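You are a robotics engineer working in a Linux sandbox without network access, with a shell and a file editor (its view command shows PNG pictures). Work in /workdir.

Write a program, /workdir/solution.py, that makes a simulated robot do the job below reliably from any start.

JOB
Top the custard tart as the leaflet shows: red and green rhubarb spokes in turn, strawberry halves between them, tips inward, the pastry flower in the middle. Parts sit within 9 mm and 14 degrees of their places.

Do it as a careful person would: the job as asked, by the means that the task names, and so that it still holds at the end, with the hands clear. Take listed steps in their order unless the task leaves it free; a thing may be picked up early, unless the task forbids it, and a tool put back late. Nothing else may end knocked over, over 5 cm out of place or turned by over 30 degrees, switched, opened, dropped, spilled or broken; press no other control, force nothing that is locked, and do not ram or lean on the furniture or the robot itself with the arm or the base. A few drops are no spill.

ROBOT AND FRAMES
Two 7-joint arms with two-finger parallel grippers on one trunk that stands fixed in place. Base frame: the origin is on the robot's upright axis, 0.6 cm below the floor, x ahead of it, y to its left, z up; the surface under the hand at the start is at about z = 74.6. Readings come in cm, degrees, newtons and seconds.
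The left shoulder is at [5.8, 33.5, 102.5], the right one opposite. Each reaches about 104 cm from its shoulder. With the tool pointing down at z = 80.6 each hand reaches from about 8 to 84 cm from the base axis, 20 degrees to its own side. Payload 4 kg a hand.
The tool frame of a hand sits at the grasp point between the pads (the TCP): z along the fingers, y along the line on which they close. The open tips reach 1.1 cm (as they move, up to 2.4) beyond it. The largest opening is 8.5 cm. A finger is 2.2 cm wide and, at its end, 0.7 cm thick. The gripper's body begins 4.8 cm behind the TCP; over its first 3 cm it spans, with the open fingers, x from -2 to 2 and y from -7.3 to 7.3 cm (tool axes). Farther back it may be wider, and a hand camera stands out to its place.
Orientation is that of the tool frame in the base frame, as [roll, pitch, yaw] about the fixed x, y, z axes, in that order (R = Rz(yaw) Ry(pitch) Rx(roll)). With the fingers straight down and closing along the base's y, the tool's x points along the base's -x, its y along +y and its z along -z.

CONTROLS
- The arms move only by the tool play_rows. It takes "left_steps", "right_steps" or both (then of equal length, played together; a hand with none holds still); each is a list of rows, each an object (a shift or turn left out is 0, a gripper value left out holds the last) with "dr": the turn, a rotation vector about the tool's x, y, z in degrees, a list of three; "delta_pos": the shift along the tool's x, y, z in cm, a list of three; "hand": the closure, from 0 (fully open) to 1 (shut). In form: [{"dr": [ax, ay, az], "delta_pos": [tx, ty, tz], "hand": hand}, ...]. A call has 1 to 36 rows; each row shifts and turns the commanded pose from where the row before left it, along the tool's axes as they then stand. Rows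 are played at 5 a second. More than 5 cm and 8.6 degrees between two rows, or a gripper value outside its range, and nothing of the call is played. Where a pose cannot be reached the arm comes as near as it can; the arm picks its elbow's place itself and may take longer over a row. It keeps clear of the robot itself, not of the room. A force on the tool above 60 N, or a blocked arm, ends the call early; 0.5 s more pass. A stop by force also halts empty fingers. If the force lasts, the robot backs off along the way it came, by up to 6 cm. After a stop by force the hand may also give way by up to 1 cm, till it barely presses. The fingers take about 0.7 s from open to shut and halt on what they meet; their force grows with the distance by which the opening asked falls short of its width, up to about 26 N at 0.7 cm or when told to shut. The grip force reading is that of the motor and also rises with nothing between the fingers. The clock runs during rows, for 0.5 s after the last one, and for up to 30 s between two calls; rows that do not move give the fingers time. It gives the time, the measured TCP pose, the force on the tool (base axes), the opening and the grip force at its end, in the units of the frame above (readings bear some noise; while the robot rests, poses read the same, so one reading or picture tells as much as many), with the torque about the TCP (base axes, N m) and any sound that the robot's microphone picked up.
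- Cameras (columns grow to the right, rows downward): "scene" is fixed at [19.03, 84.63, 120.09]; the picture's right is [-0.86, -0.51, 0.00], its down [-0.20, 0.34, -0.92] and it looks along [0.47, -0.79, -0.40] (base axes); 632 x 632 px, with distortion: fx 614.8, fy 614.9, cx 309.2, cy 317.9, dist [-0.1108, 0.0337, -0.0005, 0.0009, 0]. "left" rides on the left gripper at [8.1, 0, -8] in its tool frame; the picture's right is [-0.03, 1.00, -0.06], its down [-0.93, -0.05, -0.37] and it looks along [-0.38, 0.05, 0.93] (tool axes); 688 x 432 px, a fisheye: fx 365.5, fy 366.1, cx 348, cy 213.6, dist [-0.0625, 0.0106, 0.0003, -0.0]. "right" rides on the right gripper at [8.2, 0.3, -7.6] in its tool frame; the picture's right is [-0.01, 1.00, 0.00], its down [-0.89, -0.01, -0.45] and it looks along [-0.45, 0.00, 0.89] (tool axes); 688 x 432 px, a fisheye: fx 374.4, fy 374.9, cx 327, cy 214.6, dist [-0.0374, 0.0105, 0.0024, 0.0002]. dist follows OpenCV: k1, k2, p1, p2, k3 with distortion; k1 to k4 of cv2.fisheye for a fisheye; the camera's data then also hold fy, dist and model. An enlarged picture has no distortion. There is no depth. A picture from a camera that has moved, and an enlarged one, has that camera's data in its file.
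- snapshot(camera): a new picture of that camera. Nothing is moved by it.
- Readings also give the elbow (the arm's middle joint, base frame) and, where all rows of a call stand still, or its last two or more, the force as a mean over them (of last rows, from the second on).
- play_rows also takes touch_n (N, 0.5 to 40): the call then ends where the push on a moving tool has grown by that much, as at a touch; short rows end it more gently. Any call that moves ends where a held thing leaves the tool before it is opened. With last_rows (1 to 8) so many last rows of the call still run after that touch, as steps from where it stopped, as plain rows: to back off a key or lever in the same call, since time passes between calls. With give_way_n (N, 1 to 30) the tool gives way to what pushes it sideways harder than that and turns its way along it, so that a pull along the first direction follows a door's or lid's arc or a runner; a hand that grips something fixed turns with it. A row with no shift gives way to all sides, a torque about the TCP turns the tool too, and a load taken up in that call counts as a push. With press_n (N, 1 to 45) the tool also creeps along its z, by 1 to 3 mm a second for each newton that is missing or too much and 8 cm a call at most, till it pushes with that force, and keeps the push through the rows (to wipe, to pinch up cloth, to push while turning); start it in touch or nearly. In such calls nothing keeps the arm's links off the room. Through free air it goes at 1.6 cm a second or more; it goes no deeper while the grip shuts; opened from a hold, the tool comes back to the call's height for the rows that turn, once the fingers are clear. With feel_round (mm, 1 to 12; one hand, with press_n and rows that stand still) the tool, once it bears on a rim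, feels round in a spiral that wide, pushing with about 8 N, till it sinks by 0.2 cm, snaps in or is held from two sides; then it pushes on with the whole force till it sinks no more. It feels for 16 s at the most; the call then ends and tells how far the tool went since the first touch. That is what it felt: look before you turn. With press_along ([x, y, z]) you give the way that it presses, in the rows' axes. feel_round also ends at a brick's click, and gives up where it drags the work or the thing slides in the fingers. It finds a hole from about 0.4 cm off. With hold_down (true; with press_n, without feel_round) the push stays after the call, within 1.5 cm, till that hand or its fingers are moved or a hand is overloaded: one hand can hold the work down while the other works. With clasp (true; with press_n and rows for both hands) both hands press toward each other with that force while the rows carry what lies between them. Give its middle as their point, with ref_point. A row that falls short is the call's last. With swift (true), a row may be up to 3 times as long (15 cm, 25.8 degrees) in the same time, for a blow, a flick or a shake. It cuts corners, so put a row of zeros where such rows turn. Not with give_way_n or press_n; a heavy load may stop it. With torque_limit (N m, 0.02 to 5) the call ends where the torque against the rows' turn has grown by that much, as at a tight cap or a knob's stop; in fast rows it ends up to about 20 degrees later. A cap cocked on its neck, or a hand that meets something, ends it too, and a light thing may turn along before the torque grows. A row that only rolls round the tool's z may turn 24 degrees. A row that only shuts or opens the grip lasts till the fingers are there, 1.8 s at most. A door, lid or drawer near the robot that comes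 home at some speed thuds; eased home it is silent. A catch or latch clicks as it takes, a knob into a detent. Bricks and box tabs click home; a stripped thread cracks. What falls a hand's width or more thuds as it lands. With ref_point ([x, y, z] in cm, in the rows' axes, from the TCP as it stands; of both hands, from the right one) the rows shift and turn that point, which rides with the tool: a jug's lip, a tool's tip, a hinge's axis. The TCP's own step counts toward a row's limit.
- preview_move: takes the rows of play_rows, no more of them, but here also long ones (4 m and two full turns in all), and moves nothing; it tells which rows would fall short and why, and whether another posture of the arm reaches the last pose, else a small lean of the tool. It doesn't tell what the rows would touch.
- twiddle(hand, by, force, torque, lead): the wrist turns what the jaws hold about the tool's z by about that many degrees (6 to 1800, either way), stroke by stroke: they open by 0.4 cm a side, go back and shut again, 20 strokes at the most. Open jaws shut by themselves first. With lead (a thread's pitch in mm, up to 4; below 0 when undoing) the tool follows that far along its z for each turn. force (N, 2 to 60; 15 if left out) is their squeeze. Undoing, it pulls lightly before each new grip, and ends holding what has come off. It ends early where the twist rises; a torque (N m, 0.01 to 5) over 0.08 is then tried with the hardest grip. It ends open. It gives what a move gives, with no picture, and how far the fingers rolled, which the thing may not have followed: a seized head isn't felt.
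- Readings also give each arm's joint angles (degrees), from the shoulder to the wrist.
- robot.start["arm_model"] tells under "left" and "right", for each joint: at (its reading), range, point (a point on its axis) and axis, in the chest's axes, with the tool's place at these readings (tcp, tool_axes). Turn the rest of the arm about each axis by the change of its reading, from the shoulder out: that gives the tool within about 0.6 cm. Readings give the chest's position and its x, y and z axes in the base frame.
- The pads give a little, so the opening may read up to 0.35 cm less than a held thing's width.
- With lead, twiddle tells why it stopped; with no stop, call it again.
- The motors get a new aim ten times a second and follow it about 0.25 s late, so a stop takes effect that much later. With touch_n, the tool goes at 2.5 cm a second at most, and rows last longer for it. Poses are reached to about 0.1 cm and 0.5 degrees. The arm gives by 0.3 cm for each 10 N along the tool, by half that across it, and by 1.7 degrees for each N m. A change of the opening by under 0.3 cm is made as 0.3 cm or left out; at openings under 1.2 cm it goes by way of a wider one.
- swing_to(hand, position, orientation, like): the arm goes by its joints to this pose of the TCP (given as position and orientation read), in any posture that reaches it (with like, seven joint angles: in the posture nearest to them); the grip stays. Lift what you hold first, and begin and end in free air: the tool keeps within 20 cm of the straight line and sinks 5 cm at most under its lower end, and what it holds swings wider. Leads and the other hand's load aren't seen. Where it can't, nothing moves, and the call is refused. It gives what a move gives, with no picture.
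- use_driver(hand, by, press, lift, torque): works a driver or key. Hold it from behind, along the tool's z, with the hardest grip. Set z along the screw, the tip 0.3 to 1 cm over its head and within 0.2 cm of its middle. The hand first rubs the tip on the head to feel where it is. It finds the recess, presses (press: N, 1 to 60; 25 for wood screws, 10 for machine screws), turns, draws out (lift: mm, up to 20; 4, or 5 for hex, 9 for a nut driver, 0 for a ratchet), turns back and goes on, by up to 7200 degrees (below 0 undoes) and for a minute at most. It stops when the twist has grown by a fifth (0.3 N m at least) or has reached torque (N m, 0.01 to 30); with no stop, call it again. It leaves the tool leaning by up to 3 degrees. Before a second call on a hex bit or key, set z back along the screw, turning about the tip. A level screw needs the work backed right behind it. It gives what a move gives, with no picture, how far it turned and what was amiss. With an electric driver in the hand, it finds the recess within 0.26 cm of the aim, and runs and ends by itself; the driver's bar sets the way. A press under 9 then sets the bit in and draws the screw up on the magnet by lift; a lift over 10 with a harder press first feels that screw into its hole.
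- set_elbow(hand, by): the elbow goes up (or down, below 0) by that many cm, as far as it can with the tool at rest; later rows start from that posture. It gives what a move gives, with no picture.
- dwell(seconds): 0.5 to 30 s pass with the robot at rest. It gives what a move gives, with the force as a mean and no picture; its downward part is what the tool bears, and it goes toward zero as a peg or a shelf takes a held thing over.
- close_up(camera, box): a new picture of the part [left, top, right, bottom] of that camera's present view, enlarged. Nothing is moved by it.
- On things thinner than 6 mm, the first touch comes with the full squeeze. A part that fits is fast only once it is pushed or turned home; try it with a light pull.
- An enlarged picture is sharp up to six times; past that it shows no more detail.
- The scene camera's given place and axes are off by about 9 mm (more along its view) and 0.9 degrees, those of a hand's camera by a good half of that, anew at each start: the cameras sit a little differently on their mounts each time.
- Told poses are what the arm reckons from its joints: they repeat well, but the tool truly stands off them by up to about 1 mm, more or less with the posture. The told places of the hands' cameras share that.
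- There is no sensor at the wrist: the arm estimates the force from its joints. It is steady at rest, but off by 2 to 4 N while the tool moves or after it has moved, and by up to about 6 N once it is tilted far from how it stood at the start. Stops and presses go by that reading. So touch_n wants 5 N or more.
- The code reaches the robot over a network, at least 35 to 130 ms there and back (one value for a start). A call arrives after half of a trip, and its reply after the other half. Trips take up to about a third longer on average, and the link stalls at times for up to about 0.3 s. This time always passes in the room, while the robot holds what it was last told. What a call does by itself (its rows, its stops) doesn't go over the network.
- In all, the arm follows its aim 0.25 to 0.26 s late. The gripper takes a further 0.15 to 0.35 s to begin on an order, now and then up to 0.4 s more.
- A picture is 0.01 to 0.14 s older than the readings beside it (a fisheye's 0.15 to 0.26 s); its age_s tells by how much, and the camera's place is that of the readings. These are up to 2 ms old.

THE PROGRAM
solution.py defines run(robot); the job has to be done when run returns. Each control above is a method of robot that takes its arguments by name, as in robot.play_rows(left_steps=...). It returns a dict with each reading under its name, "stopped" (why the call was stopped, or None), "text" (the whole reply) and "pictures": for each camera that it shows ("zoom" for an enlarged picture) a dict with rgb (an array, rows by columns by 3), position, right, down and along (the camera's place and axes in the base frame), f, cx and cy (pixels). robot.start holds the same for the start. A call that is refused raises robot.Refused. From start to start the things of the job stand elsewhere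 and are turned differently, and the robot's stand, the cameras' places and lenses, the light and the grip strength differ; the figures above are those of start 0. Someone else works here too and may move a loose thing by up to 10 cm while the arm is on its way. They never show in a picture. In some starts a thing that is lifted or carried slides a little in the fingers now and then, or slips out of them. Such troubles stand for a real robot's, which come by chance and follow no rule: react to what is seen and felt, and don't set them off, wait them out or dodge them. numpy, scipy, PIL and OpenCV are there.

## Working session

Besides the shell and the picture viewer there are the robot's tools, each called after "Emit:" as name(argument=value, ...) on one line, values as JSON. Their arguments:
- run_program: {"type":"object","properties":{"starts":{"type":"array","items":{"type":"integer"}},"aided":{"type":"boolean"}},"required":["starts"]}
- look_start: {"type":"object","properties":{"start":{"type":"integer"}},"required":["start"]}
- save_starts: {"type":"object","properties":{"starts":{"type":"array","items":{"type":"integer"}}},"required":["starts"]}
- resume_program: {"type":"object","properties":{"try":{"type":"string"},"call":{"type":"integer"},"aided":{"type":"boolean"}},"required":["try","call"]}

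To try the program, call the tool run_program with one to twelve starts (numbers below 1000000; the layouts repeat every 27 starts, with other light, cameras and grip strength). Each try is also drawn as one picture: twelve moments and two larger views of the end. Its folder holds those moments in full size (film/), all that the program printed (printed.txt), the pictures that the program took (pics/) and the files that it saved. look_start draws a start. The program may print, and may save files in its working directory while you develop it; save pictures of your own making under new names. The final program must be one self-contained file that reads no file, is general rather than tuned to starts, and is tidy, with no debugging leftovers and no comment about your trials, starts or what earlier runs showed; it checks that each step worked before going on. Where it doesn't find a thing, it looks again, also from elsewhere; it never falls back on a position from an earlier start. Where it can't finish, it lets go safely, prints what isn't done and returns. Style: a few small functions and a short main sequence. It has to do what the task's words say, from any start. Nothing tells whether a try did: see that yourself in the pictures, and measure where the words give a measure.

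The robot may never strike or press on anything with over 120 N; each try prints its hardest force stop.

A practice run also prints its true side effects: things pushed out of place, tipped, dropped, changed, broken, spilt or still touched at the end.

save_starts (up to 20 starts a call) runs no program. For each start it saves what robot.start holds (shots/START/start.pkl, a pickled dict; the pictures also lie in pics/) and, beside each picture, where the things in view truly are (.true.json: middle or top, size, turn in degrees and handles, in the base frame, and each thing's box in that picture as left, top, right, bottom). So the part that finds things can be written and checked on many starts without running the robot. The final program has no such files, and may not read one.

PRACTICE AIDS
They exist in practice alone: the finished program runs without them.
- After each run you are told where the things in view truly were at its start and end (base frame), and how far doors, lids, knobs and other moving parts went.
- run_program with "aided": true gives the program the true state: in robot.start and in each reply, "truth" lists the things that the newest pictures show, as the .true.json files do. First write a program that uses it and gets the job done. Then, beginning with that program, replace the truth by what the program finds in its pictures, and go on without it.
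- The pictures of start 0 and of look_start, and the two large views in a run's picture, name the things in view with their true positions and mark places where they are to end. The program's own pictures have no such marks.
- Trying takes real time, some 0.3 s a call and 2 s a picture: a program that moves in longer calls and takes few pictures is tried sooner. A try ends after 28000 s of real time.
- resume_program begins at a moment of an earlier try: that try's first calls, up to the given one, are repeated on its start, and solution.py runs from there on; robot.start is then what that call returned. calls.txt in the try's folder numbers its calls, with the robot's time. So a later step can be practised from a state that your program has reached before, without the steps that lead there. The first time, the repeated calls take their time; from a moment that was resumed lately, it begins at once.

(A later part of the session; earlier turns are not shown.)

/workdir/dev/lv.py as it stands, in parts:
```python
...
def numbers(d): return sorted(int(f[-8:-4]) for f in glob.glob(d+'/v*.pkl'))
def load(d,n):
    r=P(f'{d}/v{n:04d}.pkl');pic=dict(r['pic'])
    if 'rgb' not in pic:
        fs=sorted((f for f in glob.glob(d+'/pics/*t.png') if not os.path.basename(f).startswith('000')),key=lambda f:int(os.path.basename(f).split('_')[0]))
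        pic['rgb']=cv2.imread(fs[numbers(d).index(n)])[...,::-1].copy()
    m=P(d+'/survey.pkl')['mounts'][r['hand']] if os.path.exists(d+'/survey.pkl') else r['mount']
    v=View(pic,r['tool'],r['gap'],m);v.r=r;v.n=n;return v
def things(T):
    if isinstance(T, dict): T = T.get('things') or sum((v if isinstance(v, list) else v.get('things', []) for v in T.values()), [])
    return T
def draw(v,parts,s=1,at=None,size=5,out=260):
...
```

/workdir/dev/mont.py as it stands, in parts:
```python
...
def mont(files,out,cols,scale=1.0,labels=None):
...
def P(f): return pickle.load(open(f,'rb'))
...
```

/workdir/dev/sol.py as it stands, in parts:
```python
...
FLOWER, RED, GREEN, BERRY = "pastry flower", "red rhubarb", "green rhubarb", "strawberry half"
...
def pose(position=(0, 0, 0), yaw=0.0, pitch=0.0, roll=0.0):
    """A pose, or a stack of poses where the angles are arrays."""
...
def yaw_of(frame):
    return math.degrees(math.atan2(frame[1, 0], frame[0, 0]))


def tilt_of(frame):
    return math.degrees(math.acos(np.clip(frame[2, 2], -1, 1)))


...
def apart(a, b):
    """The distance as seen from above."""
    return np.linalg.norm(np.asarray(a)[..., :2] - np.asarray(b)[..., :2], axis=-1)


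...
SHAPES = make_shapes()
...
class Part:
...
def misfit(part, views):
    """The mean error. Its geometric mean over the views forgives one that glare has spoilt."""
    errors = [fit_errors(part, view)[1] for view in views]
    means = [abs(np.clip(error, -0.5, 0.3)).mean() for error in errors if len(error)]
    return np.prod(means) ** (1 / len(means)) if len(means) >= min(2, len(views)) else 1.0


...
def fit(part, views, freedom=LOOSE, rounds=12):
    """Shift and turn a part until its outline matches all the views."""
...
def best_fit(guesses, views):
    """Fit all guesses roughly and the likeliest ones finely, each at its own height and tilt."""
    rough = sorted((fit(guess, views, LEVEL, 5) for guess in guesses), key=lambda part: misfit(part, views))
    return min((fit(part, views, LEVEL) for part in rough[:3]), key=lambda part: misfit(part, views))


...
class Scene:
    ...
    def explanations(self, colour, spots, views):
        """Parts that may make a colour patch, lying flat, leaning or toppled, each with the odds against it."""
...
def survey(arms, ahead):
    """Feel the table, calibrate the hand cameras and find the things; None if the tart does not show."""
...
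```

```bash
cd /workdir && cat dev/p3.py; cat dev/lv.py; cat dev/t21.py; cat dev/sm.py; cat dev/sh.sh dev/sq.sh; ls runs | tail -12
```

```text
# ---- development logging only
import pickle, time, contextlib, traceback, json
np.set_printoptions(precision=2, suppress=True, linewidth=200)
_S = dict(n=0, t=0, truth=None, views=[])
def _log(*a): print(f"[{_S['t']:.0f}s #{_S['n']}]", *a, file=_S['f'], flush=True)
def _d(T): return f"{T[:3,3]} y{yaw_of(T):.0f} t{min(tilt_of(T),180-tilt_of(T)) if T[2,2]<-.3 else tilt_of(T):.0f}"
class _Robot:
    def __init__(s, r): s._r = r; s.start = r.start; s.Refused = r.Refused
    def __getattr__(s, k):
        def call(**kw):
            _S['n'] += 1
            try: r = getattr(s._r, k)(**kw)
            except s.Refused as e: _log('REFUSED', k, str(kw)[:300], e); raise
            _S['t'] = r.get('time_s', _S['t'])
            if k == 'snapshot': _S['truth'] = r.get('truth')
            else:
                x = [l for l in r['text'].split('\n') if l and not l.startswith(('time_s', 'left_', 'right_', 'chest')) and 'joints allow' not in l]
                if r.get('stopped') or x: _log('NOTE', k, str(r.get('stopped') or x).split('; the comm')[0])
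            return r
        return call
def _true(p):
    T = _S['truth']
    if isinstance(T, dict): T = T.get('things') or sum((v if isinstance(v, list) else v.get('things', []) for v in T.values()), [])
    if not T: return ''
    t = min(T, key=lambda t: np.linalg.norm(p.middle - t['centre']) + 9 * (t['name'][:3] != p.kind[:3]))
    return f"vs-true {p.middle - t['centre']} y{wrap(yaw_of(p.pose) - t['yaw'], p.shape.symmetry):.0f} T{t['tilt']}" if t['name'][:3] == p.kind[:3] else ''
def _wrap(owner, name, after):
    f = owner[name] if isinstance(owner, dict) else getattr(owner, name)
    def g(*a, **k):
        t = time.process_time(); r = f(*a, **k); after(r, time.process_time() - t, *a, **k); return r
    owner.__setitem__(name, g) if isinstance(owner, dict) else setattr(owner, name, g)
def _look(v, dt, arm):
    v.n = _S['n']
    pickle.dump(dict(pic={k: x for k, x in v.picture.items() if k != 'rgb'}, tool=v.tool, gap=arm.gap, mount=arm.mount, hand=arm.name, truth=_S['truth'],
                     scene=_S.get('scene') and dict(table=_S['scene'].table, tart=_S['scene'].tart, leaflet=_S['scene'].leaflet, parts=[(p.kind, p.pose) for p in _S['scene'].parts]),
                     move=_S.get('move')), open(f"v{_S['n']:04d}.pkl", 'wb'))
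_wrap(Arm, 'look', _look)
_S['g'] = []
_wrap(Arm, 'open_to', lambda r, dt, a, g: _S['g'].append(f'{g:.2f}>{a.gap:.2f}/{a.grip_force:.1f}'))
_wrap(Arm, 'squeeze', lambda r, dt, a, w, **k: _log(' squeeze', r, w, 'gap', a.gap, 'F', a.grip_force, *[x for x in _S['g'][1:] if float(x.split('/')[1]) > .25]))
_wrap(Arm, 'lower', lambda r, dt, a, tool, **k: _S['g'].clear() or _log(' lower', r, 'err', a.tool[:3, 3] - tool[:3, 3], 'gap', a.gap, 'F', a.grip_force))
_confirm = Scene.confirm
def _c(s, p, V):
    m, y = p.middle, yaw_of(p.pose); r = _confirm(s, p, V)
    W = [v.without([q for q in s.parts if q is not p]) for v in V]; q = p if r else fit(p, W, LEVEL)
    if len(V) == 1 or not r or apart(m, q.middle) > .25:
        _log(' confirm' if r else ' LOST', len(V), p.kind[:3], 'shift', (q.middle - m)[:2], f"y{wrap(yaw_of(q.pose) - y):.0f} mis {misfit(q, W):.3f}", _true(q))
    return r
Scene.confirm = _c
_lp = Scene.locate_parts
def _l(s, V, *a):
    old = list(s.parts); t = time.process_time(); _lp(s, V, *a)
    _log('locate', a, len(s.parts), '%.1fs' % (time.process_time() - t))
    if _S.get('scene'):
        for p in s.parts:
            if p not in old: _log('  NEW', p.kind[:3], _d(p.pose), '%.0f %.3f' % (tilt_of(p.pose), misfit(p, V)), _true(p))
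Scene.locate_parts = _l
_G = globals()
def _sv(s, dt, *a):
    if s is None: return _log('NO TART')
    arms = a[0]
    _S['scene'] = s; _log('table', s.table, 'tart', _d(s.tart), 'leaflet', _d(s.leaflet), 'boards', len(s.boards), [a.mount[:3, 3] for a in arms], '%.0fs' % dt)
    for p in s.parts: _log('  part', p.kind[:3], _d(p.pose))
    pickle.dump(dict(boards=s.boards, mounts={a.name: a.mount for a in arms}, table=s.table), open('survey.pkl', 'wb'))
_wrap(_G, 'survey', _sv)
def _nm(m, dt, s, arms):
    if m is None: return _log('NO MOVE')
    _S['move'] = dict(kind=m.part.kind, part=m.part.pose, pick=m.pick, drop=m.drop, result=m.result.pose.copy(), width=m.width)
    _log('MOVE' if s.on_tart(m.result.middle) else 'RELAY', m.arm.name, m.part.kind[:3], f'c{m.cost:.1f} w{m.width}', 'part', _d(m.part.pose), 'pick', _d(m.pick), 'drop', _d(m.drop), '%.1fs' % dt)
_wrap(_G, 'next_move', _nm)
_wrap(_G, 'fit_rim', lambda r, dt, V, m: _log(' rim', len(V), r[0][:2], (r[0] - m)[:2], 'q%.2f' % r[2]))
_wrap(_G, 'pick_up', lambda r, dt, *a: r or _log('PICK FAILED'))
_wrap(_G, 'put_down', lambda r, dt, *a: r or _log('PUT FAILED'))
_run = run
def run(robot):
    _S['f'] = open('log.txt', 'w'); t = time.time()
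    if robot.start['right_finger_gap'] > 8:
        r = robot.play_rows(right_steps=[{'hand': 1}]); robot.play_rows(right_steps=[{'hand': 0}]); _S['n'] += 2; _log('STRENGTH', r['right_finger_force'])
    try: _run(_Robot(robot))
    except Exception: _log(traceback.format_exc())
    s = _S.get('scene')
    if s:
        E = [min((apart(p.middle, q.middle), abs(wrap(yaw_of(p.pose) - yaw_of(q.pose), p.shape.symmetry))) for p in s.parts) for q in places(s.tart)]
        _log('END open', len(s.open_places()), 'max', np.max(E, 0), 'fail', len(s.failures), 'real %.0f' % (time.time() - t))
    r = robot.snapshot(camera='scene')
    if r.get('truth'): json.dump(r['truth'], open('end.json', 'w'))
_skim = Arm.skim
def _sk(a, tool):
    Z = []; g = a.glide
    a.glide = lambda *x, **k: (g(*x, **k), Z.append(a.tool[2, 3] - tool[2, 3]))[0]
    _skim(a, tool); del a.glide; _log(' skim', np.array(Z))
Arm.skim = _sk
import sys;sys.path.insert(0,'dev')
import glob,time,json,os,pickle
from mont import mont,P,bgr
from sol import *
np.set_printoptions(precision=2,suppress=True,linewidth=200)
def numbers(d): return sorted(int(f[-8:-4]) for f in glob.glob(d+'/v*.pkl'))
def load(d,n):
    r=P(f'{d}/v{n:04d}.pkl');pic=dict(r['pic'])
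    if 'rgb' not in pic:
        fs=sorted((f for f in glob.glob(d+'/pics/*t.png') if not os.path.basename(f).startswith('000')),key=lambda f:int(os.path.basename(f).split('_')[0]))
        pic['rgb']=cv2.imread(fs[numbers(d).index(n)])[...,::-1].copy()
    m=P(d+'/survey.pkl')['mounts'][r['hand']] if os.path.exists(d+'/survey.pkl') else r['mount']
    v=View(pic,r['tool'],r['gap'],m);v.r=r;v.n=n;return v
def things(T):
    if isinstance(T, dict): T = T.get('things') or sum((v if isinstance(v, list) else v.get('things', []) for v in T.values()), [])
    return T
def draw(v,parts,s=1,at=None,size=5,out=260):
    im=cv2.resize(bgr(v.picture),None,fx=s,fy=s,interpolation=cv2.INTER_CUBIC)
    for m,c in((v.edges['red'],(255,255,255)),(v.edges['green'],(255,0,255)),(v.free.astype(np.float32)-.5,(0,255,255))):
        cs,_=cv2.findContours((cv2.resize(m,None,fx=s,fy=s)<0).astype(np.uint8),cv2.RETR_LIST,cv2.CHAIN_APPROX_NONE);cv2.drawContours(im,cs,-1,c,1)
    for p,c in zip(parts,[(255,200,0),(0,0,0)]*20 if len(parts)==2 else [(255,200,0)]*40):
        for u in v.project(outline_errors(p,v)[0]): cv2.circle(im,tuple(int(x) for x in (u+.5)*s),1 if s>1 else 0,c,-1)
    if at is not None:
        u=(v.project(np.array(at,float))+.5)*s;w=size*v.picture['f']/np.linalg.norm(at-v.eye)*s;k=out/2/w
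        im=cv2.warpAffine(im,np.array([[k,0,out/2-k*u[0]],[0,k,out/2-k*u[1]]]),(out,out))
    return im
KIND={'red':RED,'gre':GREEN,'str':BERRY,'pas':FLOWER}
def true_parts(T):
    out=[]
    for t in things(T):
        k=KIND.get(t['name'][:3])
        if k:
            p=Part(k,pose(t['centre'],t['yaw'])@pose(-SHAPES[k].middle));p.tilt=t['tilt'];p.size=t['size'];out.append(p)
    return out
def groups(d,upto=1e9):
    import re
    N=numbers(d);G=[(N[4:8],1),(N[12:16],-1)]
    for l in open(d+'/log.txt'):
        m=re.match(r'\[\d+s #(\d+)\] locate \(array\(\[(.*?)\]',l)
        if m and N[15]<int(m[1])<upto: i=N.index(int(m[1]));G.append((N[i-3:i+1],np.array(eval(m[2]))))
    return G
import sys;sys.path.insert(0,'dev')
from lv import *
from t17 import cases
from multiprocessing import Pool
def scene_at(d,v):
    sc=v.r['scene'];return Scene(sc['table'],sc['tart'],sc['leaflet'],P(d+'/survey.pkl')['boards'],[Part(k,q) for k,q in sc['parts']])
def job(c):
    d,ns,t=c;V=[load(d,n) for n in ns];S=scene_at(d,V[0]);spot=np.mean([v.tool[:2,3] for v in V],0)
    old=list(S.parts);S.locate_parts(V,spot);T=list({tuple(t['centre']):t for v in V for t in things(v.r['truth']) if t['name'][:3] in KIND}.values())
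    o=[]
    for p in S.parts:
        if p in old: continue
        u=min(T,key=lambda u:apart(u['centre'],p.middle));W=[v.without([q for q in S.parts if q is not p]) for v in V];e=p.middle-u['centre']
        if apart(e,[0,0])>1.5: o.append(f"EXTRA {p.kind[0]} T{tilt_of(p.pose):.0f} {misfit(p,W):.2f}")
        elif u['centre']==t['centre'] or abs(tilt_of(p.pose)-u['tilt'])>25: o.append(f"[{p.kind[0]}{u['tilt']}>{tilt_of(p.pose):.0f} e{apart(e,[0,0]):.1f},{e[2]:.1f} y{wrap(yaw_of(p.pose)-u['yaw'],p.shape.symmetry):.0f} {misfit(p,W):.2f}]")
    o+=[f"MISS {u['name'][0]}{u['tilt']} d{apart(u['centre'],spot):.0f}" for u in T if apart(u['centre'],spot)<20 and min(apart(u['centre'],p.middle) for p in S.parts)>1.5]
    o+=[f"lost {p.kind[0]}" for p in old if p not in S.parts]
    return f"{d[-2:]}#{ns[0]} "+' '.join(o)
if __name__=='__main__':
    for r in Pool(2).imap(job,list(cases())): print(r,flush=True)
import re,sys,glob,numpy as np
# one token per move: kind, R=relay, cost, grip force, flags
for f in sorted(sum((glob.glob(f'runs/{a}*/log.txt') for a in sys.argv[1:]),[])):
    o=[];st=0
    for l in open(f):
        w=l.split()
        if len(w)<3: continue
        if w[2] in('MOVE','RELAY'):
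            st=0;t=re.search(r'part .*? t(\d+)',l)[1];o.append(('R' if w[2]=='RELAY' else '')+w[4][0]+(f"T{t}" if int(t)>4 else '')+(w[5][:-2] if float(w[5][1:])>6 else ''));n=w[1][:-1]
        if w[2]=='STRENGTH': o.append('F'+w[3])
        if not o: continue
        if w[2]=='squeeze':
            st=1;F=max([float(x.split('/')[1]) for x in w[9:]]+[float(w[8])]);o[-1]+=f"({F:.0f})" if F>4.5 else '' if w[3]=='True' else '(none)'
        if st==1 and w[2]=='lower': st=2
        if 'left the tool' in l and st==1: o[-1]+='[slip-'+w[3][:2]+']'
        if 'REFUSED' in l: o[-1]+='[ref]'
        if 'out of reach' in l: o[-1]+='[reach]'
        if w[2]=='rim' and w[3]=='4' and st==1: o[-1]+='[rim]'
        m=re.search(r'(confirm|LOST) 1 (\w+) shift \[(.*?)\] y(\S+) mis (\S+)',l)
        if m:
            d=np.hypot(*map(float,m[3].split()))
            if d>.4 or abs(int(m[4]))>7 or m[1]=='LOST': o[-1]+=f"[{'pre' if st==0 else 'post'}{d:.1f}/{m[4]}{'LOST'+m[5][1:] if m[1]=='LOST' else ''}]"
            if st==2: st=3
        if 'LOST 4' in l: o[-1]+='[lost4'+w[4][0]+']'
        if 'FAILED' in l: o[-1]+='!'+w[2]+n;st=3
        if 'NO MOVE' in l: o.append('NOMOVE')
        if w[2]=='END' or 'Traceback' in l: o.append(l.strip())
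    print(f[5:].split('/')[0],*o)
# sh.sh run call... : the log of the moves that begin at these calls
d=$1; shift
for n in "$@"; do awk -v n="#$n]" '($2==n && /MOVE|RELAY/){on=1;print;next} on&&/MOVE|RELAY/{exit} on&&!/locate|changed by as much/{print}' runs/$d/log.txt | sed 's/^\[[0-9]*s //; s/  */ /g' | cut -c1-230; done
grep -hE " skim| squeeze" runs/$1*/log.txt | cut -d']' -f2- | tr -s ' ' | sed 's/squeeze True//; s/gap [0-9.]* F [0-9.]*//' | cut -c1-150 | awk '/skim/{printf "%s", $0; next}{print}'
042_start34
043_start38
044_start44
045_start44
046_start55
046_start56
046_start58
046_start63
046_start67
046_start76
046_start77
046_start80
```

```bash
cd /workdir && export OMP_NUM_THREADS=1 && python dev/sm.py 046 && grep -n "RELAY" runs/046_start67/log.txt | cut -c1-250 && tail -60 runs/046_start67/log.txt | sed 's/  */ /g' | cut -c1-220
```

```text
046_start55 F31.9 p r r r r g!PICK#266 g g g g s s s s s[rim] s[post0.1/1LOST.058]!PUT#749 s sc13 [1662s #961] END open 0 max [0.51 5.34] fail 2 real 1635
046_start56 F20.6 p r r r RrT8 r g g g RgT20c7 g s s[post0.2/-8] s s[post0.1/8] s s s[rim] RsT21c20 s[post0.1/8] [1932s #1182] END open 0 max [0.29 9.04] fail 0 real 1907
046_start58 F28.9 p(14) r r r RrT13 r g g g RgT97c6 g s s s[post0.2/1LOST.051]!PUT#734 s s[rim] s(13)[slip-pl]!PICK#931 sc6 sc7 sc9 [2015s #1181] END open 0 max [0.5  6.89] fail 2 real 1935
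046_start63 F34.0 p(7)[slip-pl]!PICK#65 p r r r r g g g g s s s s s s s s [1612s #955] END open 0 max [0.43 5.68] fail 1 real 1573
046_start67 F15.9 p(11)[slip-pl] r r[post0.6/0] r r g g g g s s s s s s[slip-sw]!PUT#739 s s RsT12c17 r NOMOVE NOMOVE NOMOVE [2580s #1378] END open 1 max [ 3.22 21.42] fail 1 real 2464
046_start76 F26.2 p r r RrT22c9 r RrT13c10 r g g g g s s s[post0.0/-10] s s[post0.2/5LOST.125]!PUT#778 s s[post0.2/-2LOST.133]!PUT#914 sc6[post0.1/7LOST.123]!PUT#984 [1884s #1075] END open 0 max [0.28 7.67] fail 3 real 1814
046_start77 F16.6 p r r r r g g g RgT11 g s[post0.1/1LOST.057]!PUT#495 s s s s s(12)[slip-pl]!PICK#820 s s[pre0.0/2LOST.093]!PICK#923 sc7[pre0.1/4LOST.099][post0.1/-11] sc13[pre0.2/7LOST.160]!PICK#1012 p(none)!PICK#1032 RsT29c18[pre1.1/6LOST.019]!PICK#1065 RsT11c10(16)[slip-pl]!PICK#1084 Rsc11 s[pre0.1/3LOST.103]!PICK#1237 s[post0.1/17LOST.208]!PUT#1256 pc6(none)!PICK#1425 RsT90c29!PICK#1473 rc7[post0.7/8LOST.086]!PUT#1536[lost4s] Rrc19[pre0.3/10] Rsc18 RrT59c8 r s[pre0.1/1LOST.080]!PICK#1910 s[pre0.1/4LOST.075]!PICK#1930 s[post0.7/-6] sc24[pre0.3/-8LOST.158]!PICK#1997 RsT90c20[pre0.2/16](13)[slip-pl] sc6[pre0.1/9LOST.089][post0.2/24LOST.165]!PUT#2069 NOMOVE[lost4s] pc8[pre0.2/-23]!PICK#2366 RsT19c18[pre0.1/-0LOST.000][lost4p] sc15[pre0.1/13LOST.164][post0.1/1LOST.189]!PUT#2596 s[pre0.1/3LOST.102](14)[slip-pl]!PICK#2664 sc6[post1.2/8LOST.154]!PUT#2725 [5025s #2799] END open 2 max [ 3.02 21.38] fail 20 real 4829
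046_start80 F29.9 p r r r RrT22c7 r g g g g s s s s[ref] s s s RsT18c19 s [1814s #1063] END open 0 max [0.33 4.33] fail 0 real 1785
168:[1520s #910] RELAY left str c17.6 w2.8 part [61.    2.92 74.48] y104 t12 pick [61.16  2.26 75.84] y104 t28 drop [44.53 17.78 75.62] y-90 t56 0.9s
[1438s #855] MOVE right str c4.8 w2.8 part [ 72.75 -17.56 73.9 ] y4 t0 pick [ 71.96 -17.62 76.4 ] y4 t0 drop [56.07 13.21 77.6 ] y21 t0 1.7s
[1451s #861] confirm 1 str shift [ 0.04 -0.02] y1 mis 0.019 vs-true [-0.01 -0.09 -0.06] y2 T0
[1457s #863] lower None err [-0. -0.02 -0.01] gap 3.65 F 0.2
[1462s #866] skim [-0.21 0.5 -0.08]
[1504s #898] squeeze True 2.8 gap 2.64 F 1.8 2.77>2.72/0.3 2.66>2.69/1.1 2.63>2.64/1.8
[1510s #903] rim 1 [64.5 16.39] [0.05 0.02] q0.36
[1515s #905] lower None err [-0. 0.05 -0.04] gap 2.69 F 1.5
[1520s #910] confirm 1 str shift [-0.09 0.02] y2 mis 0.051 vs-true [-0.08 0.01 -0.06] y4 T0
[1520s #910] RELAY left str c17.6 w2.8 part [61. 2.92 74.48] y104 t12 pick [61.16 2.26 75.84] y104 t28 drop [44.53 17.78 75.62] y-90 t56 0.9s
[1534s #916] confirm 1 str shift [-0.01 -0.04] y-0 mis 0.080 vs-true [-0.07 0.03 0.06] y-0 T168
[1540s #918] lower None err [ 0. 0.02 -0.05] gap 3.6 F 0.0
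[1582s #950] squeeze True 2.8 gap 2.64 F 1.4 2.66>2.69/0.7 2.63>2.69/0.7 2.61>2.69/0.4 2.60>2.64/1.4
[1607s #958] lower None err [0.02 0.01 0.05] gap 2.64 F 1.1
[1639s #975] confirm 4 str shift [ 0.32 -0.02] y2 mis 0.060 vs-true [-0.05 -0.01 -0.06] y-0 T0
[1639s #975] locate (array([44.44, 16.38]),) 17 0.9s
[1639s #975] NEW pas [44.5 16.64 74.29] y40 t80 80 0.121 
[1663s #988] locate (array([44.44, 16.37]),) 17 0.9s
[1689s #1001] rim 4 [64.45 16.42] [-0.15 0.02] q0.43
[1689s #1001] confirm 4 red shift [ 0.26 -0.09] y-4 mis 0.050 vs-true [0. 0. 0.] y-0 T0
[1689s #1001] confirm 4 gre shift [ 0.22 -0.19] y4 mis 0.060 vs-true [0.01 0.09 0. ] y1 T0
[1689s #1001] locate (array([64.44, 16.37]),) 17 1.6s
[1716s #1014] locate (array([48.44, 48.37]),) 17 0.3s
[1752s #1028] locate (array([ 48.44, -15.63]),) 17 0.1s
[1789s #1042] locate (array([64.44, 42.37]),) 17 0.2s
[1827s #1056] locate (array([64.44, -9.63]),) 17 0.2s
[1866s #1070] locate (array([78.44, 50.37]),) 17 0.3s
[1902s #1084] locate (array([ 78.44, -17.63]),) 17 0.2s
[1902s #1084] MOVE left red c1.0 w1.8 part [64.9 22.1 75.1] y-95 t0 pick [64.88 21.86 77.84] y85 t14 drop [64.66 23.07 77.84] y-92 t14 0.8s
[1919s #1089] confirm 1 red shift [0.05 0.06] y-0 mis 0.034 vs-true [0.05 0.07 0. ] y-1 T0
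[1924s #1091] lower None err [ 0.05 -0. -0.1 ] gap 2.64 F 0.0
[1954s #1113] squeeze True 1.8 gap 1.76 F 1.9 1.78>1.76/0.9 1.70>1.76/1.9
[1969s #1118] rim 1 [64.4 16.37] [-0.04 -0.06] q0.29
[1974s #1120] lower None err [ 0. -0.04 0.01] gap 1.76 F 1.7
[1979s #1125] confirm 1 red shift [-0.02 -0.05] y2 mis 0.029 vs-true [-0.07 -0.03 -0. ] y-0 T0
[1979s #1125] NO MOVE
[2006s #1139] rim 4 [64.45 16.4 ] [-0.15 -0. ] q0.41
[2006s #1139] locate (array([64.45, 16.42]),) 17 1.6s
[2032s #1152] rim 4 [64.46 16.42] [-0.14 0.02] q0.40
[2032s #1152] locate (array([64.45, 16.42]),) 17 1.6s
[2059s #1165] locate (array([44.45, 16.42]),) 17 0.4s
[2097s #1179] locate (array([64.45, -9.58]),) 17 0.2s
[2133s #1193] locate (array([64.45, 42.42]),) 17 0.2s
[2157s #1206] locate (array([48.45, 48.42]),) 17 0.2s
[2195s #1220] locate (array([ 48.45, -15.58]),) 17 0.1s
[2231s #1234] locate (array([78.45, 50.42]),) 17 0.1s
[2269s #1248] locate (array([ 78.45, -17.58]),) 17 0.1s
[2269s #1248] NO MOVE
[2304s #1262] rim 4 [64.45 16.39] [-0.15 -0.01] q0.42
[2304s #1262] locate (array([64.46, 16.42]),) 17 1.1s
[2330s #1275] rim 4 [64.44 16.39] [-0.16 -0.01] q0.43
[2330s #1275] locate (array([64.46, 16.42]),) 17 1.3s
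[2356s #1288] locate (array([44.46, 16.42]),) 17 0.5s
[2381s #1301] locate (array([64.46, 42.42]),) 17 0.2s
[2419s #1315] locate (array([64.46, -9.58]),) 17 0.1s
[2454s #1329] locate (array([48.46, 48.42]),) 17 0.2s
[2492s #1343] locate (array([ 48.46, -15.58]),) 17 0.1s
[2530s #1357] locate (array([78.46, 50.42]),) 17 0.2s
[2566s #1371] locate (array([ 78.46, -17.58]),) 17 0.1s
[2566s #1371] NO MOVE
[2580s #1378] END open 1 max [ 3.22 21.42] fail 1 real 2464
```

```bash
cd /workdir && cat dev/t14.py | head -30; cat dev/mont.py; cat dev/t17.py | head -30; cat dev/ed.py; cat dev/mk.sh; cat dev/rs.py
```

```text
import sys;sys.path.insert(0,'dev')
from lv import *
def crop(v,at,size=4,out=220):
    im=bgr(v.picture);at=np.array(at,float)
    u=(v.project(at));w=size*v.picture['f']/np.linalg.norm(at-v.eye);k=out/2/w
    return cv2.warpAffine(im,np.array([[k,0,out/2-k*u[0]],[0,k,out/2-k*u[1]]]),(out,out),flags=cv2.INTER_CUBIC)
if __name__=='__main__':
    ims=[]
    for d,n,at in (('018_start31',1457,(76.95,-6.6,74.2)),('018_start31',624,(58.95,-10.1,74.2)),('018_start31',1710,(69.5,9.2,76.1)),('018_start30',1494,(47.3,7.3,73.7)),('018_start30',581,(62.2,5.9,75.8)),('018_start31',709,(85.6,-25.6,74.2))):
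        d='runs/'+d;N=numbers(d);i=N.index(n);V=[load(d,k) for k in N[i-3:i+1]]
        ims+=[crop(v,at) for v in V]+[draw(v,[],4,np.array(at),4,220) for v in V[:2]]
    mont(ims,'dev/o.png',6)
import cv2,numpy as np,sys
def mont(files,out,cols,scale=1.0,labels=None):
    ims=[cv2.imread(f) if isinstance(f,str) else f for f in files]
    ims=[cv2.resize(i,None,fx=scale,fy=scale,interpolation=cv2.INTER_AREA if scale<1 else cv2.INTER_CUBIC) for i in ims]
    h=max(i.shape[0] for i in ims);w=max(i.shape[1] for i in ims)
    rows=(len(ims)+cols-1)//cols
    M=np.zeros((rows*h,cols*w,3),np.uint8)
    for k,i in enumerate(ims):
        i=i.copy()
        if labels: cv2.putText(i,str(labels[k]),(5,20),0,0.6,(255,255,0),2)
        M[k//cols*h:k//cols*h+i.shape[0],k%cols*w:k%cols*w+i.shape[1]]=i
    cv2.imwrite(out,M)
import pickle
def P(f): return pickle.load(open(f,'rb'))
def bgr(p): return p['rgb'][:,:,::-1].copy()
import sys;sys.path.insert(0,'dev')
from lv import *
from t14 import crop
def cases():
    for s in (44,47,34,38,52):
        d=f'runs/019_start{s}'
        for kind,spot,ns in P(d+'/drops.pkl'):
            T={tuple(t['centre']):t for n in ns for t in things(P(f'{d}/v{n:04d}.pkl')['truth']) if t['name'][:3]==kind[:3]}
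            if T: yield d,ns,min(T.values(),key=lambda t:apart(t['centre'],spot))
if __name__=='__main__':
    ims=[]
    for d,ns,t in cases():
        if t['name'][0]=='s' and t['tilt']>150:
            print(d[-2:],t['centre'],t['yaw'],t['size'],end=';');V=[load(d,n) for n in ns]
            ims+=[crop(v,t['centre'],3,150) for v in V]
    mont(ims[:48],'dev/o.png',8)
class Ed:
    def __init__(s,f): s.f=f;s.s=open(f).read()
    def __call__(s,a,b):
        assert s.s.count(a)==1,(s.s.count(a),a)
        s.s=s.s.replace(a,b);open(s.f,'w').write(s.s)
    def between(s,a,b,new):
        assert s.s.count(a)==1,(s.s.count(a),a)
        i=s.s.index(a);j=s.s.index(b,i) if b else len(s.s)
        s.s=s.s[:i]+new+s.s[j:];open(s.f,'w').write(s.s)
cd /workdir; cat dev/p1.py dev/p2.py > dev/sol.py
if [ "$1" = final ]; then cp dev/sol.py solution.py; else cat dev/sol.py dev/p3.py $1 > solution.py; fi
python -c "import ast;ast.parse(open('solution.py').read())"
# usage: rs.py extra.py run_dir:call ... : solution.py that restores the scene as logged in the first view after that call
import sys;sys.path.insert(0,'dev')
from lv import *
import base64,re
A=[]
for a in sys.argv[2:]:
    d,call=a.split(':');d='runs/'+d;call=int(call)
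    n=[k for k in numbers(d) if k>call][0];sc=P(f'{d}/v{n:04d}.pkl')['scene'];sv=P(d+'/survey.pkl')
    last=P(f'{d}/v{[k for k in numbers(d) if k<=call+1][-1]:04d}.pkl')
    if last['scene'] is None and sc is None: sc=P(f'{d}/v{[k for k in numbers(d) if k>n][0]:04d}.pkl')['scene']
    A.append((last['hand'],last['tool'][:3,3],sc,sv))
blob=base64.b64encode(pickle.dumps(A))
open('solution.py','w').write(open('dev/sol.py').read()+open('dev/p3.py').read()+f'''
def find_things(arms):
    import base64
    _,_,sc,sv=min(pickle.loads(base64.b64decode({blob})),key=lambda a:apart(a[1],arms[a[0]=='right'].tool[:3,3]))
    s=Scene(sc['table'],sc['tart'],sc['leaflet'],sv['boards'],[Part(k,q) for k,q in sc['parts']]);_S['scene']=s
    for a in arms: a.mount=sv['mounts'][a.name];a.berth=np.array([32,s.tart[1,3]+32*a.side,s.table+24])
    return s
'''+open(sys.argv[1]).read())
```

```bash
cd /workdir && export OMP_NUM_THREADS=1 && cat > dev/t30.py <<'E'
import sys;sys.path.insert(0,'dev')
from lv import *
from t14 import crop
def scene_at(d,v):
    sc=v.r['scene'];return Scene(sc['table'],sc['tart'],sc['leaflet'],P(d+'/survey.pkl')['boards'],[Part(k,q) for k,q in sc['parts']])
def group(d,n):
    N=numbers(d);i=N.index(n);return [load(d,k) for k in N[i-3:i+1]]
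if __name__=='__main__':
    d='runs/046_start67';ims=[]
    for n in (975,988,1165):
        V=group(d,n);S=scene_at(d,V[0]);at=np.array([44.3,16.2,S.table+1.5])
        print([t for t in things(V[0].r['truth']) if apart(t['centre'],at)<3])
        b=best_fit([Part(BERRY,pose([*at[:2],S.table],y)@SHAPES[BERRY].rests[1]) for y in range(0,360,60)],V)
        print(b.middle,yaw_of(b.pose),tilt_of(b.pose),misfit(b,V));b2=fit(b,V);print(b2.middle,tilt_of(b2.pose),misfit(b2,V))
        for o,p in S.explanations('red',[at],V): print(' ',o,p.kind,p.middle,tilt_of(p.pose),misfit(p,V))
        ims+=[draw(v,[b],4,at,4,240) for v in V]
    mont(ims,'dev/o.png',4)
E
python dev/t30.py
```

```text
[{'name': 'strawberry half', 'centre': [44.3, 16.2, 74.7], 'size': [3.2, 2.8, 1.5], 'yaw': -152.0, 'tilt': 91, 'foot_top_z': [73.1, 76.3]}]
[44.27 16.19 74.7 ] 74.75883836771592 89.89388722224467 0.05718819652142213
[44.25 16.19 74.76] 86.5499924967629 0.04728693095255763
  1.6 pastry flower [44.99 16.31 74.42] 75.98313347066826 0.12953468066675264
  1 pastry flower [44.61 16.08 73.7 ] 0.0012980035615401883 0.22517341409665864
[{'name': 'strawberry half', 'centre': [44.3, 16.2, 74.7], 'size': [3.2, 2.8, 1.5], 'yaw': -152.0, 'tilt': 91, 'foot_top_z': [73.1, 76.3]}]
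[44.25 16.17 74.7 ] 75.06064125805173 89.8900722213002 0.049588820192272565
[44.25 16.17 74.73] 87.0711783944984 0.0406934175800672
  1.6 pastry flower [43.72 16.59 74.51] 62.39475542749979 0.15032604727719648
  1 pastry flower [43.85 16.31 73.7 ] 0.000944227720787105 0.21928862015357534
[{'name': 'strawberry half', 'centre': [44.3, 16.2, 74.7], 'size': [3.2, 2.8, 1.5], 'yaw': -152.0, 'tilt': 91, 'foot_top_z': [73.1, 76.3]}]
[44.24 16.19 74.7 ] 74.99010500011624 89.89145515981978 0.04971526868382555
[44.23 16.19 74.75] 87.28968284957074 0.04477252600245
  1.6 pastry flower [43.65 16.66 74.47] 76.90638418844387 0.12411320393245784
  1 pastry flower [43.85 16.28 73.7 ] 0.0011722759872843079 0.22544457104264604
```

View /workdir/dev/o.png

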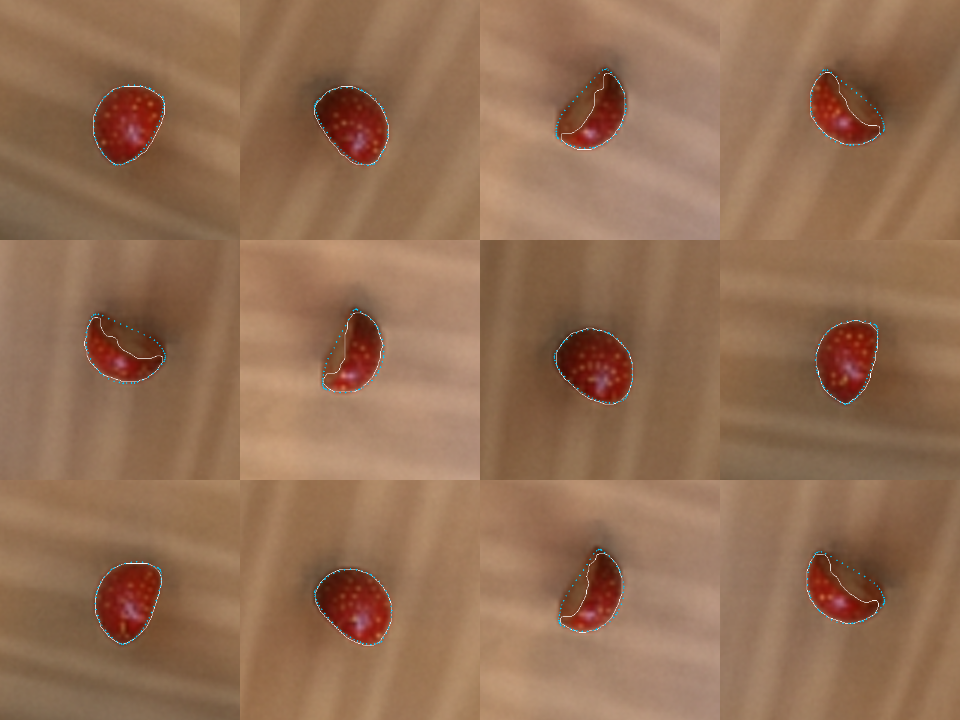

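```bash
cd /workdir && export OMP_NUM_THREADS=1; cat dev/x0.py dev/x1.py dev/t28.py; ls runs | grep -E "^0(3|4)" | tr '\n' ' '; sh dev/sq.sh 042 | head -24
```

```text
def to(arm,g): return arm.play([{'hand':1-g/8.5}])
def rd(arm,n):
    F=[arm.grip_force]
    for _ in range(n-1): arm.note(arm.robot.dwell(seconds=.5));F.append(arm.grip_force)
    return F
def hx(F,k=1): return ''.join('%x'%min(round(f*k),15) for f in F)
def goto(scene,arms,part,lean,dz,along=-.5,turns=(90,270),w=2.8,inward=False,**_):
    e=part.pose;C=[]
    for arm in arms:
      for g in make_grips(turns,(along,),w,0,0):
        t=grasps(part,g)[(LEAN==(lean*-np.sign(g.axis[1]) if inward else lean))&(ROLL==0)&(RISE==0)];C.append((pose_costs(scene,[arm],t,obstacles(scene,[part]),w,.8)[0,0]+.1*apart(part.middle,arm.shoulder),t[0],arm))
    c,tool,arm=min(C,key=lambda c:c[0])
    if c>100: return None
    travel(arm,scene,hover(scene,tool));arm.open_to(w+.8)
    if not scene.confirm(part,[arm.look()]): return None
    tool=shifted(part.pose@np.linalg.inv(e)@tool,[0,0,dz]);arm.glide(shifted(tool,[0,0,2]));arm.lower(tool);return arm,tool
def trials(scene,arms,conds,rounds=1):
    B=sorted([p for p in scene.parts if p.kind==BERRY and tilt_of(p.pose)<5],key=lambda p:p.middle[0])
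    for part in B*rounds:
        for c in conds:
            if part not in scene.parts: break
            r=goto(scene,arms,part,**c)
            if r is not None:
                conds.remove(c);conds.append(c);yield c,*r;to(r[0],c.get('w',2.8)+.8);r[0].glide(hover(scene,r[0].tool));break
def carry(arm):
    t=arm.tool;arm.glide(shifted(t,[0,0,.8]));F=[arm.grip_force]
    arm.play([{'delta_pos':[s*.4,0,0],'dr':[0,0,s*3]} for s in (1,-1,-1,1)*5]);F.append(arm.grip_force)
    arm.note(arm.robot.dwell(seconds=6));F.append(arm.grip_force);arm.glide(t,.3);return F
def top_tart(scene,arms):
    R=[]
    for c,arm,tool in trials(scene,arms,[dict(lean=l,along=a,dz=0,inward=True) for l,a in ((21,-.8),(7,-.8),(28,-.8),(7,-.5),(21,-1.1),(14,-.5))]):
        for rep in range(12):
            if rep%4==0: to(arm,3.6);arm.skim(tool)
            to(arm,3.3);to(arm,2.88);_S['g'].clear();arm.squeeze(2.8,soft=False);R.append((c['lean'],list(_S['g'])))
            if arm.gap<2.45: break
    json.dump(R,open('R.json','w'))
import json,sys,glob,re,numpy as np
for f in sorted(sum((glob.glob(f'runs/{a}*/R.json') for a in sys.argv[1:]),[])):
    R=json.load(open(f));print(f,open(f[:-6]+'log.txt').readline().strip(),len(R));F=[];N=[]
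    for lean,g in R:
        a=np.array([re.split('[>/]',x) for x in g],float);F.append(a[-1,2]);N.append((a[1::2,2]>.45).sum())
        if a[:,2].max()>4.3 or a[-1,1]<2.5: print(' ',lean,*g[-6:])
    print(' F',np.percentile(F,[10,50,90,97]),'steps',np.bincount(N))
030_start52 031_start52 032_start52 033_start52 034_start34 035_start52 036_start52 037_start34 038_start38 039_start38 040_start27 040_start31 040_start34 040_start38 040_start44 040_start52 041_start34 042_start34 043_start38 044_start44 045_start44 046_start55 046_start56 046_start58 046_start63 046_start67 046_start76 046_start77 046_start80  skim [-0.22 -0.11]  2.8  2.68>2.67/0.6 2.61>2.67/1.0 2.59>2.65/0.7 2.59>2.37/14.5
 skim [-0.21 -0.06]  2.8  2.65>2.67/0.8 2.61>2.72/0.5 2.65>2.72/0.4 2.63>2.67/1.2
 skim [-0.23 -0.15]  2.8  2.68>2.72/0.4 2.65>2.67/0.7 2.61>2.67/1.8
  4.6 
 skim [-0.22 -0.11]  2.8  2.74>2.72/0.6 2.66>2.72/0.5 2.65>2.67/0.8 2.61>2.67/1.1 2.59>2.65/2.0
 skim [-0.22 0.01]  2.8  2.66>2.67/0.8 2.61>2.65/1.1 2.59>2.65/1.4
 skim [-0.21 -0.13]  2.8  2.66>2.67/0.8 2.63>2.67/1.0 2.61>2.72/0.3 2.63>2.67/1.4
  4.6 
 skim [-0.21 0.01]  3.2  3.06>3.08/0.5 3.00>3.04/1.2
 skim [-0.22 -0.01]  2.8  2.70>2.72/0.4 2.65>2.67/1.4
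  4.6 
 skim [-0.22 -0.09]  2.8  2.50>2.56/0.6 2.48>2.52/1.0 2.46>2.52/0.6 2.44>2.37/9.4
 skim [-0.22 -0.08]  2.8  2.65>2.67/1.1 2.65>2.72/0.6 2.63>2.67/0.7 2.61>2.72/1.0 2.63>2.67/1.4
 skim [-0.21 -0.03]  2.8  2.70>2.72/0.7 2.65>2.67/0.9 2.61>2.67/0.5 2.59>2.65/1.8
  4.6 
 skim [-0.18 0. ]  2.8  2.70>2.67/0.7 2.61>2.65/1.1 2.59>2.67/0.6 2.59>2.65/1.3
 skim [-0.2 -0.03]  2.8  2.66>2.67/0.5 2.61>2.65/1.1 2.59>2.67/0.6 2.59>2.65/1.5
 skim [-0.21 0.01]  2.8  2.66>2.67/0.5 2.61>2.67/0.7 2.59>2.65/0.6 2.59>2.65/0.9 2.59>2.67/0.8 2.59>2.65/1.2
  4.6 
 skim [-0.22 -0.11]  3.2  3.06>3.08/0.9 3.02>3.08/1.6
 skim [-0.21 -0.13]  2.8  2.68>2.72/0.9 2.66>2.72/0.4 2.65>2.67/0.9 2.61>2.67/1.2
  4.6 
```

```bash
cd /workdir && for s in 018_start29 018_start30 018_start50 018_start51 018_start53 018_start31 019_start34 019_start47 019_start44 019_start38 019_start52; do echo -n "$s: "; grep -h " squeeze" runs/$s/log.txt | awk '{printf "%s:%s/%s ", $5,$7,$9}' | cut -c1-420; echo; done; grep -n -A22 "def squeeze" dev/sol_018.py 2>/dev/null | head -40; ls dev/sol_*
```

```text
018_start29: 4.6:4.37/1.5 1.8:1.68/7.5 1.8:1.68/7.2 1.8:1.76/7.7 1.8:1.68/7.8 5.8:5.69/5.3 1.8:1.68/7.5 1.8:1.68/8.1 1.8:1.72/7.2 1.8:1.05/0.2 1.8:1.68/7.2 5.8:5.73/4.3 1.8:1.72/7.5 2.8:2.54/5.5 2.8:2.46/5.6 2.8:2.5/5.6 2.8:2.57/5.8 2.8:2.54/6.0 2.8:2.5/5.7 2.8:2.5/6.1 2.8:2.46/5.5 2.8:2.54/5.1 

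018_start30: 4.6:4.23/2.1 1.8:1.68/11.1 1.8:1.68/10.3 1.8:1.68/10.4 1.8:1.63/10.1 1.8:1.68/11.1 1.8:1.68/10.2 1.8:1.68/10.5 1.8:1.68/10.8 1.8:1.68/10.8 2.8:2.44/7.7 2.8:2.44/7.8 2.8:2.53/6.9 1.8:1.52/6.8 2.8:2.53/7.3 2.8:2.53/7.4 2.8:2.53/4.9 2.8:2.48/8.2 2.8:2.48/6.5 2.8:2.44/8.4 2.8:2.39/9.3 

018_start50: 4.6:4.41/1.7 1.8:1.68/10.3 1.8:1.68/7.5 1.8:1.68/9.7 1.8:1.68/7.7 1.8:1.68/9.8 1.8:1.68/10.0 1.8:1.68/7.7 1.8:1.68/10.0 1.8:1.68/10.1 2.8:2.52/8.4 2.8:2.55/8.0 2.8:2.48/4.7 2.8:2.45/8.3 2.8:2.48/5.2 2.8:2.45/6.5 2.8:2.45/5.4 2.8:2.55/5.6 2.8:2.55/6.6 

018_start51: 4.6:4.33/2.1 1.8:1.67/8.8 1.8:1.67/8.0 1.8:1.67/8.2 1.8:1.67/7.6 1.8:1.67/7.5 1.8:1.67/10.8 1.8:1.67/10.1 1.8:1.67/7.8 2.8:2.47/6.9 2.8:2.51/6.1 2.8:2.43/6.7 2.8:2.51/7.0 2.8:2.51/6.1 2.8:2.17/5.3 2.8:2.47/5.6 2.8:2.17/0.1 2.8:2.13/0.1 2.8:2.13/0.1 2.8:2.09/0.1 3.2:2.47/0.1 2.8:2.13/0.1 3.2:2.47/0.0 2.8:2.09/0.0 2.8:2.36/6.0 2.8:2.55/6.5 2.8:2.09/0.0 2.8:2.09/0.1 2.8:2.13/0.1 2.8:2.09/0.2 2.8:2.13/0.1 2.8:2.05/0.1 2.

018_start53: 4.6:4.08/2.9 1.8:1.67/10.2 1.8:1.67/8.5 1.8:1.67/9.2 5.8:5.68/4.8 1.8:1.67/9.2 1.8:1.67/10.5 1.8:1.67/10.7 1.8:1.67/11.0 1.8:1.67/9.6 2.8:2.52/6.4 2.8:2.55/6.3 2.8:2.52/6.1 2.8:2.52/6.1 2.8:2.52/9.2 2.8:2.52/6.1 2.8:2.55/5.7 2.8:2.07/0.2 2.8:2.11/0.0 2.8:2.07/6.3 2.8:2.45/9.2 

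018_start31: 4.6:4.23/2.0 1.8:1.68/10.5 1.8:1.68/11.3 1.8:1.68/10.7 1.8:1.71/10.6 1.8:1.68/10.2 1.8:1.68/10.4 1.8:1.68/10.4 1.8:1.33/12.5 1.8:1.77/9.1 1.8:1.68/10.6 2.8:2.52/8.6 2.8:2.49/8.3 2.8:2.52/8.2 2.8:2.49/7.2 2.8:2.52/9.4 2.8:2.55/7.9 2.8:2.12/0.0 2.8:2.03/9.8 2.8:2.03/0.1 2.8:2.12/0.0 2.8:2.09/0.2 3.2:3.04/6.8 2.8:2.15/0.0 2.8:2.12/0.0 3.2:2.52/0.0 3.2:2.52/0.1 2.8:2.15/0.0 2.8:2.09/0.0 3.2:2.52/0.1 3.2:2.52/0.1 2.8:2.44

019_start34: 4.6:4.28/2.0 1.8:1.68/8.0 1.8:1.68/8.4 1.8:1.68/6.4 1.8:1.68/5.7 1.8:1.68/6.4 1.8:1.68/8.3 1.8:1.68/7.9 1.8:1.68/8.3 2.8:2.56/6.6 2.8:2.56/7.3 2.8:2.6/4.9 2.8:2.56/6.1 2.8:2.56/6.1 2.8:2.6/4.5 2.8:2.52/7.1 2.8:2.04/0.0 1.8:1.68/8.3 1.8:1.68/7.7 4.6:4.61/6.6 

019_start47: 4.6:4.41/1.4 1.8:1.68/11.7 1.8:1.68/11.6 1.8:1.68/11.8 1.8:1.68/12.1 1.8:1.68/11.9 1.8:1.68/11.7 1.8:1.68/11.4 1.8:1.64/11.5 2.8:2.57/8.1 2.8:2.46/9.0 2.8:2.5/9.0 2.8:2.46/9.7 2.8:2.46/9.2 2.8:2.5/8.2 2.8:2.5/8.8 3.2:2.57/0.0 1.8:1.68/11.0 4.6:3.86/0.3 

019_start44: 4.6:4.08/3.3 1.8:1.68/8.1 1.8:1.6/11.8 1.8:1.68/11.8 1.8:1.63/13.8 1.8:1.63/14.3 1.8:1.63/11.1 1.8:1.63/13.5 1.8:1.63/13.9 2.8:2.48/9.4 2.8:2.4/11.7 2.8:1.99/10.6 2.8:2.48/5.7 2.8:2.35/21.9 2.8:2.04/11.5 2.8:2.48/5.0 2.8:2.48/9.5 1.8:1.63/16.1 1.8:1.6/13.9 1.8:1.68/12.3 

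019_start38: 4.6:4.27/2.1 1.8:1.65/13.8 1.8:1.65/15.2 1.8:1.65/14.8 1.8:1.65/14.4 1.8:1.65/14.7 1.8:1.65/15.3 1.8:1.68/15.2 1.8:1.65/14.8 2.8:2.17/29.5 2.8:2.06/0.0 2.8:2.48/6.3 2.8:2.48/6.2 2.8:2.24/31.4 2.8:2.06/0.0 2.8:2.24/5.8 2.8:2.13/0.1 1.8:1.65/14.0 1.8:1.65/14.7 

019_start52: 4.6:3.97/3.2 1.8:1.64/13.7 1.8:1.64/16.0 1.8:1.68/16.1 1.8:1.64/15.6 1.8:1.68/15.6 1.8:1.64/15.6 1.8:1.64/15.2 1.8:1.64/15.1 2.8:2.48/7.8 2.8:2.48/14.5 2.8:1.85/22.2 2.8:1.99/21.3 2.8:1.99/26.9 2.8:2.35/3.2 2.8:1.76/22.5 2.8:1.81/5.0 1.8:1.64/15.8 1.8:1.68/16.0 1.8:1.68/13.8 

dev/sol_009.py
dev/sol_040.py
dev/sol_046.py
```

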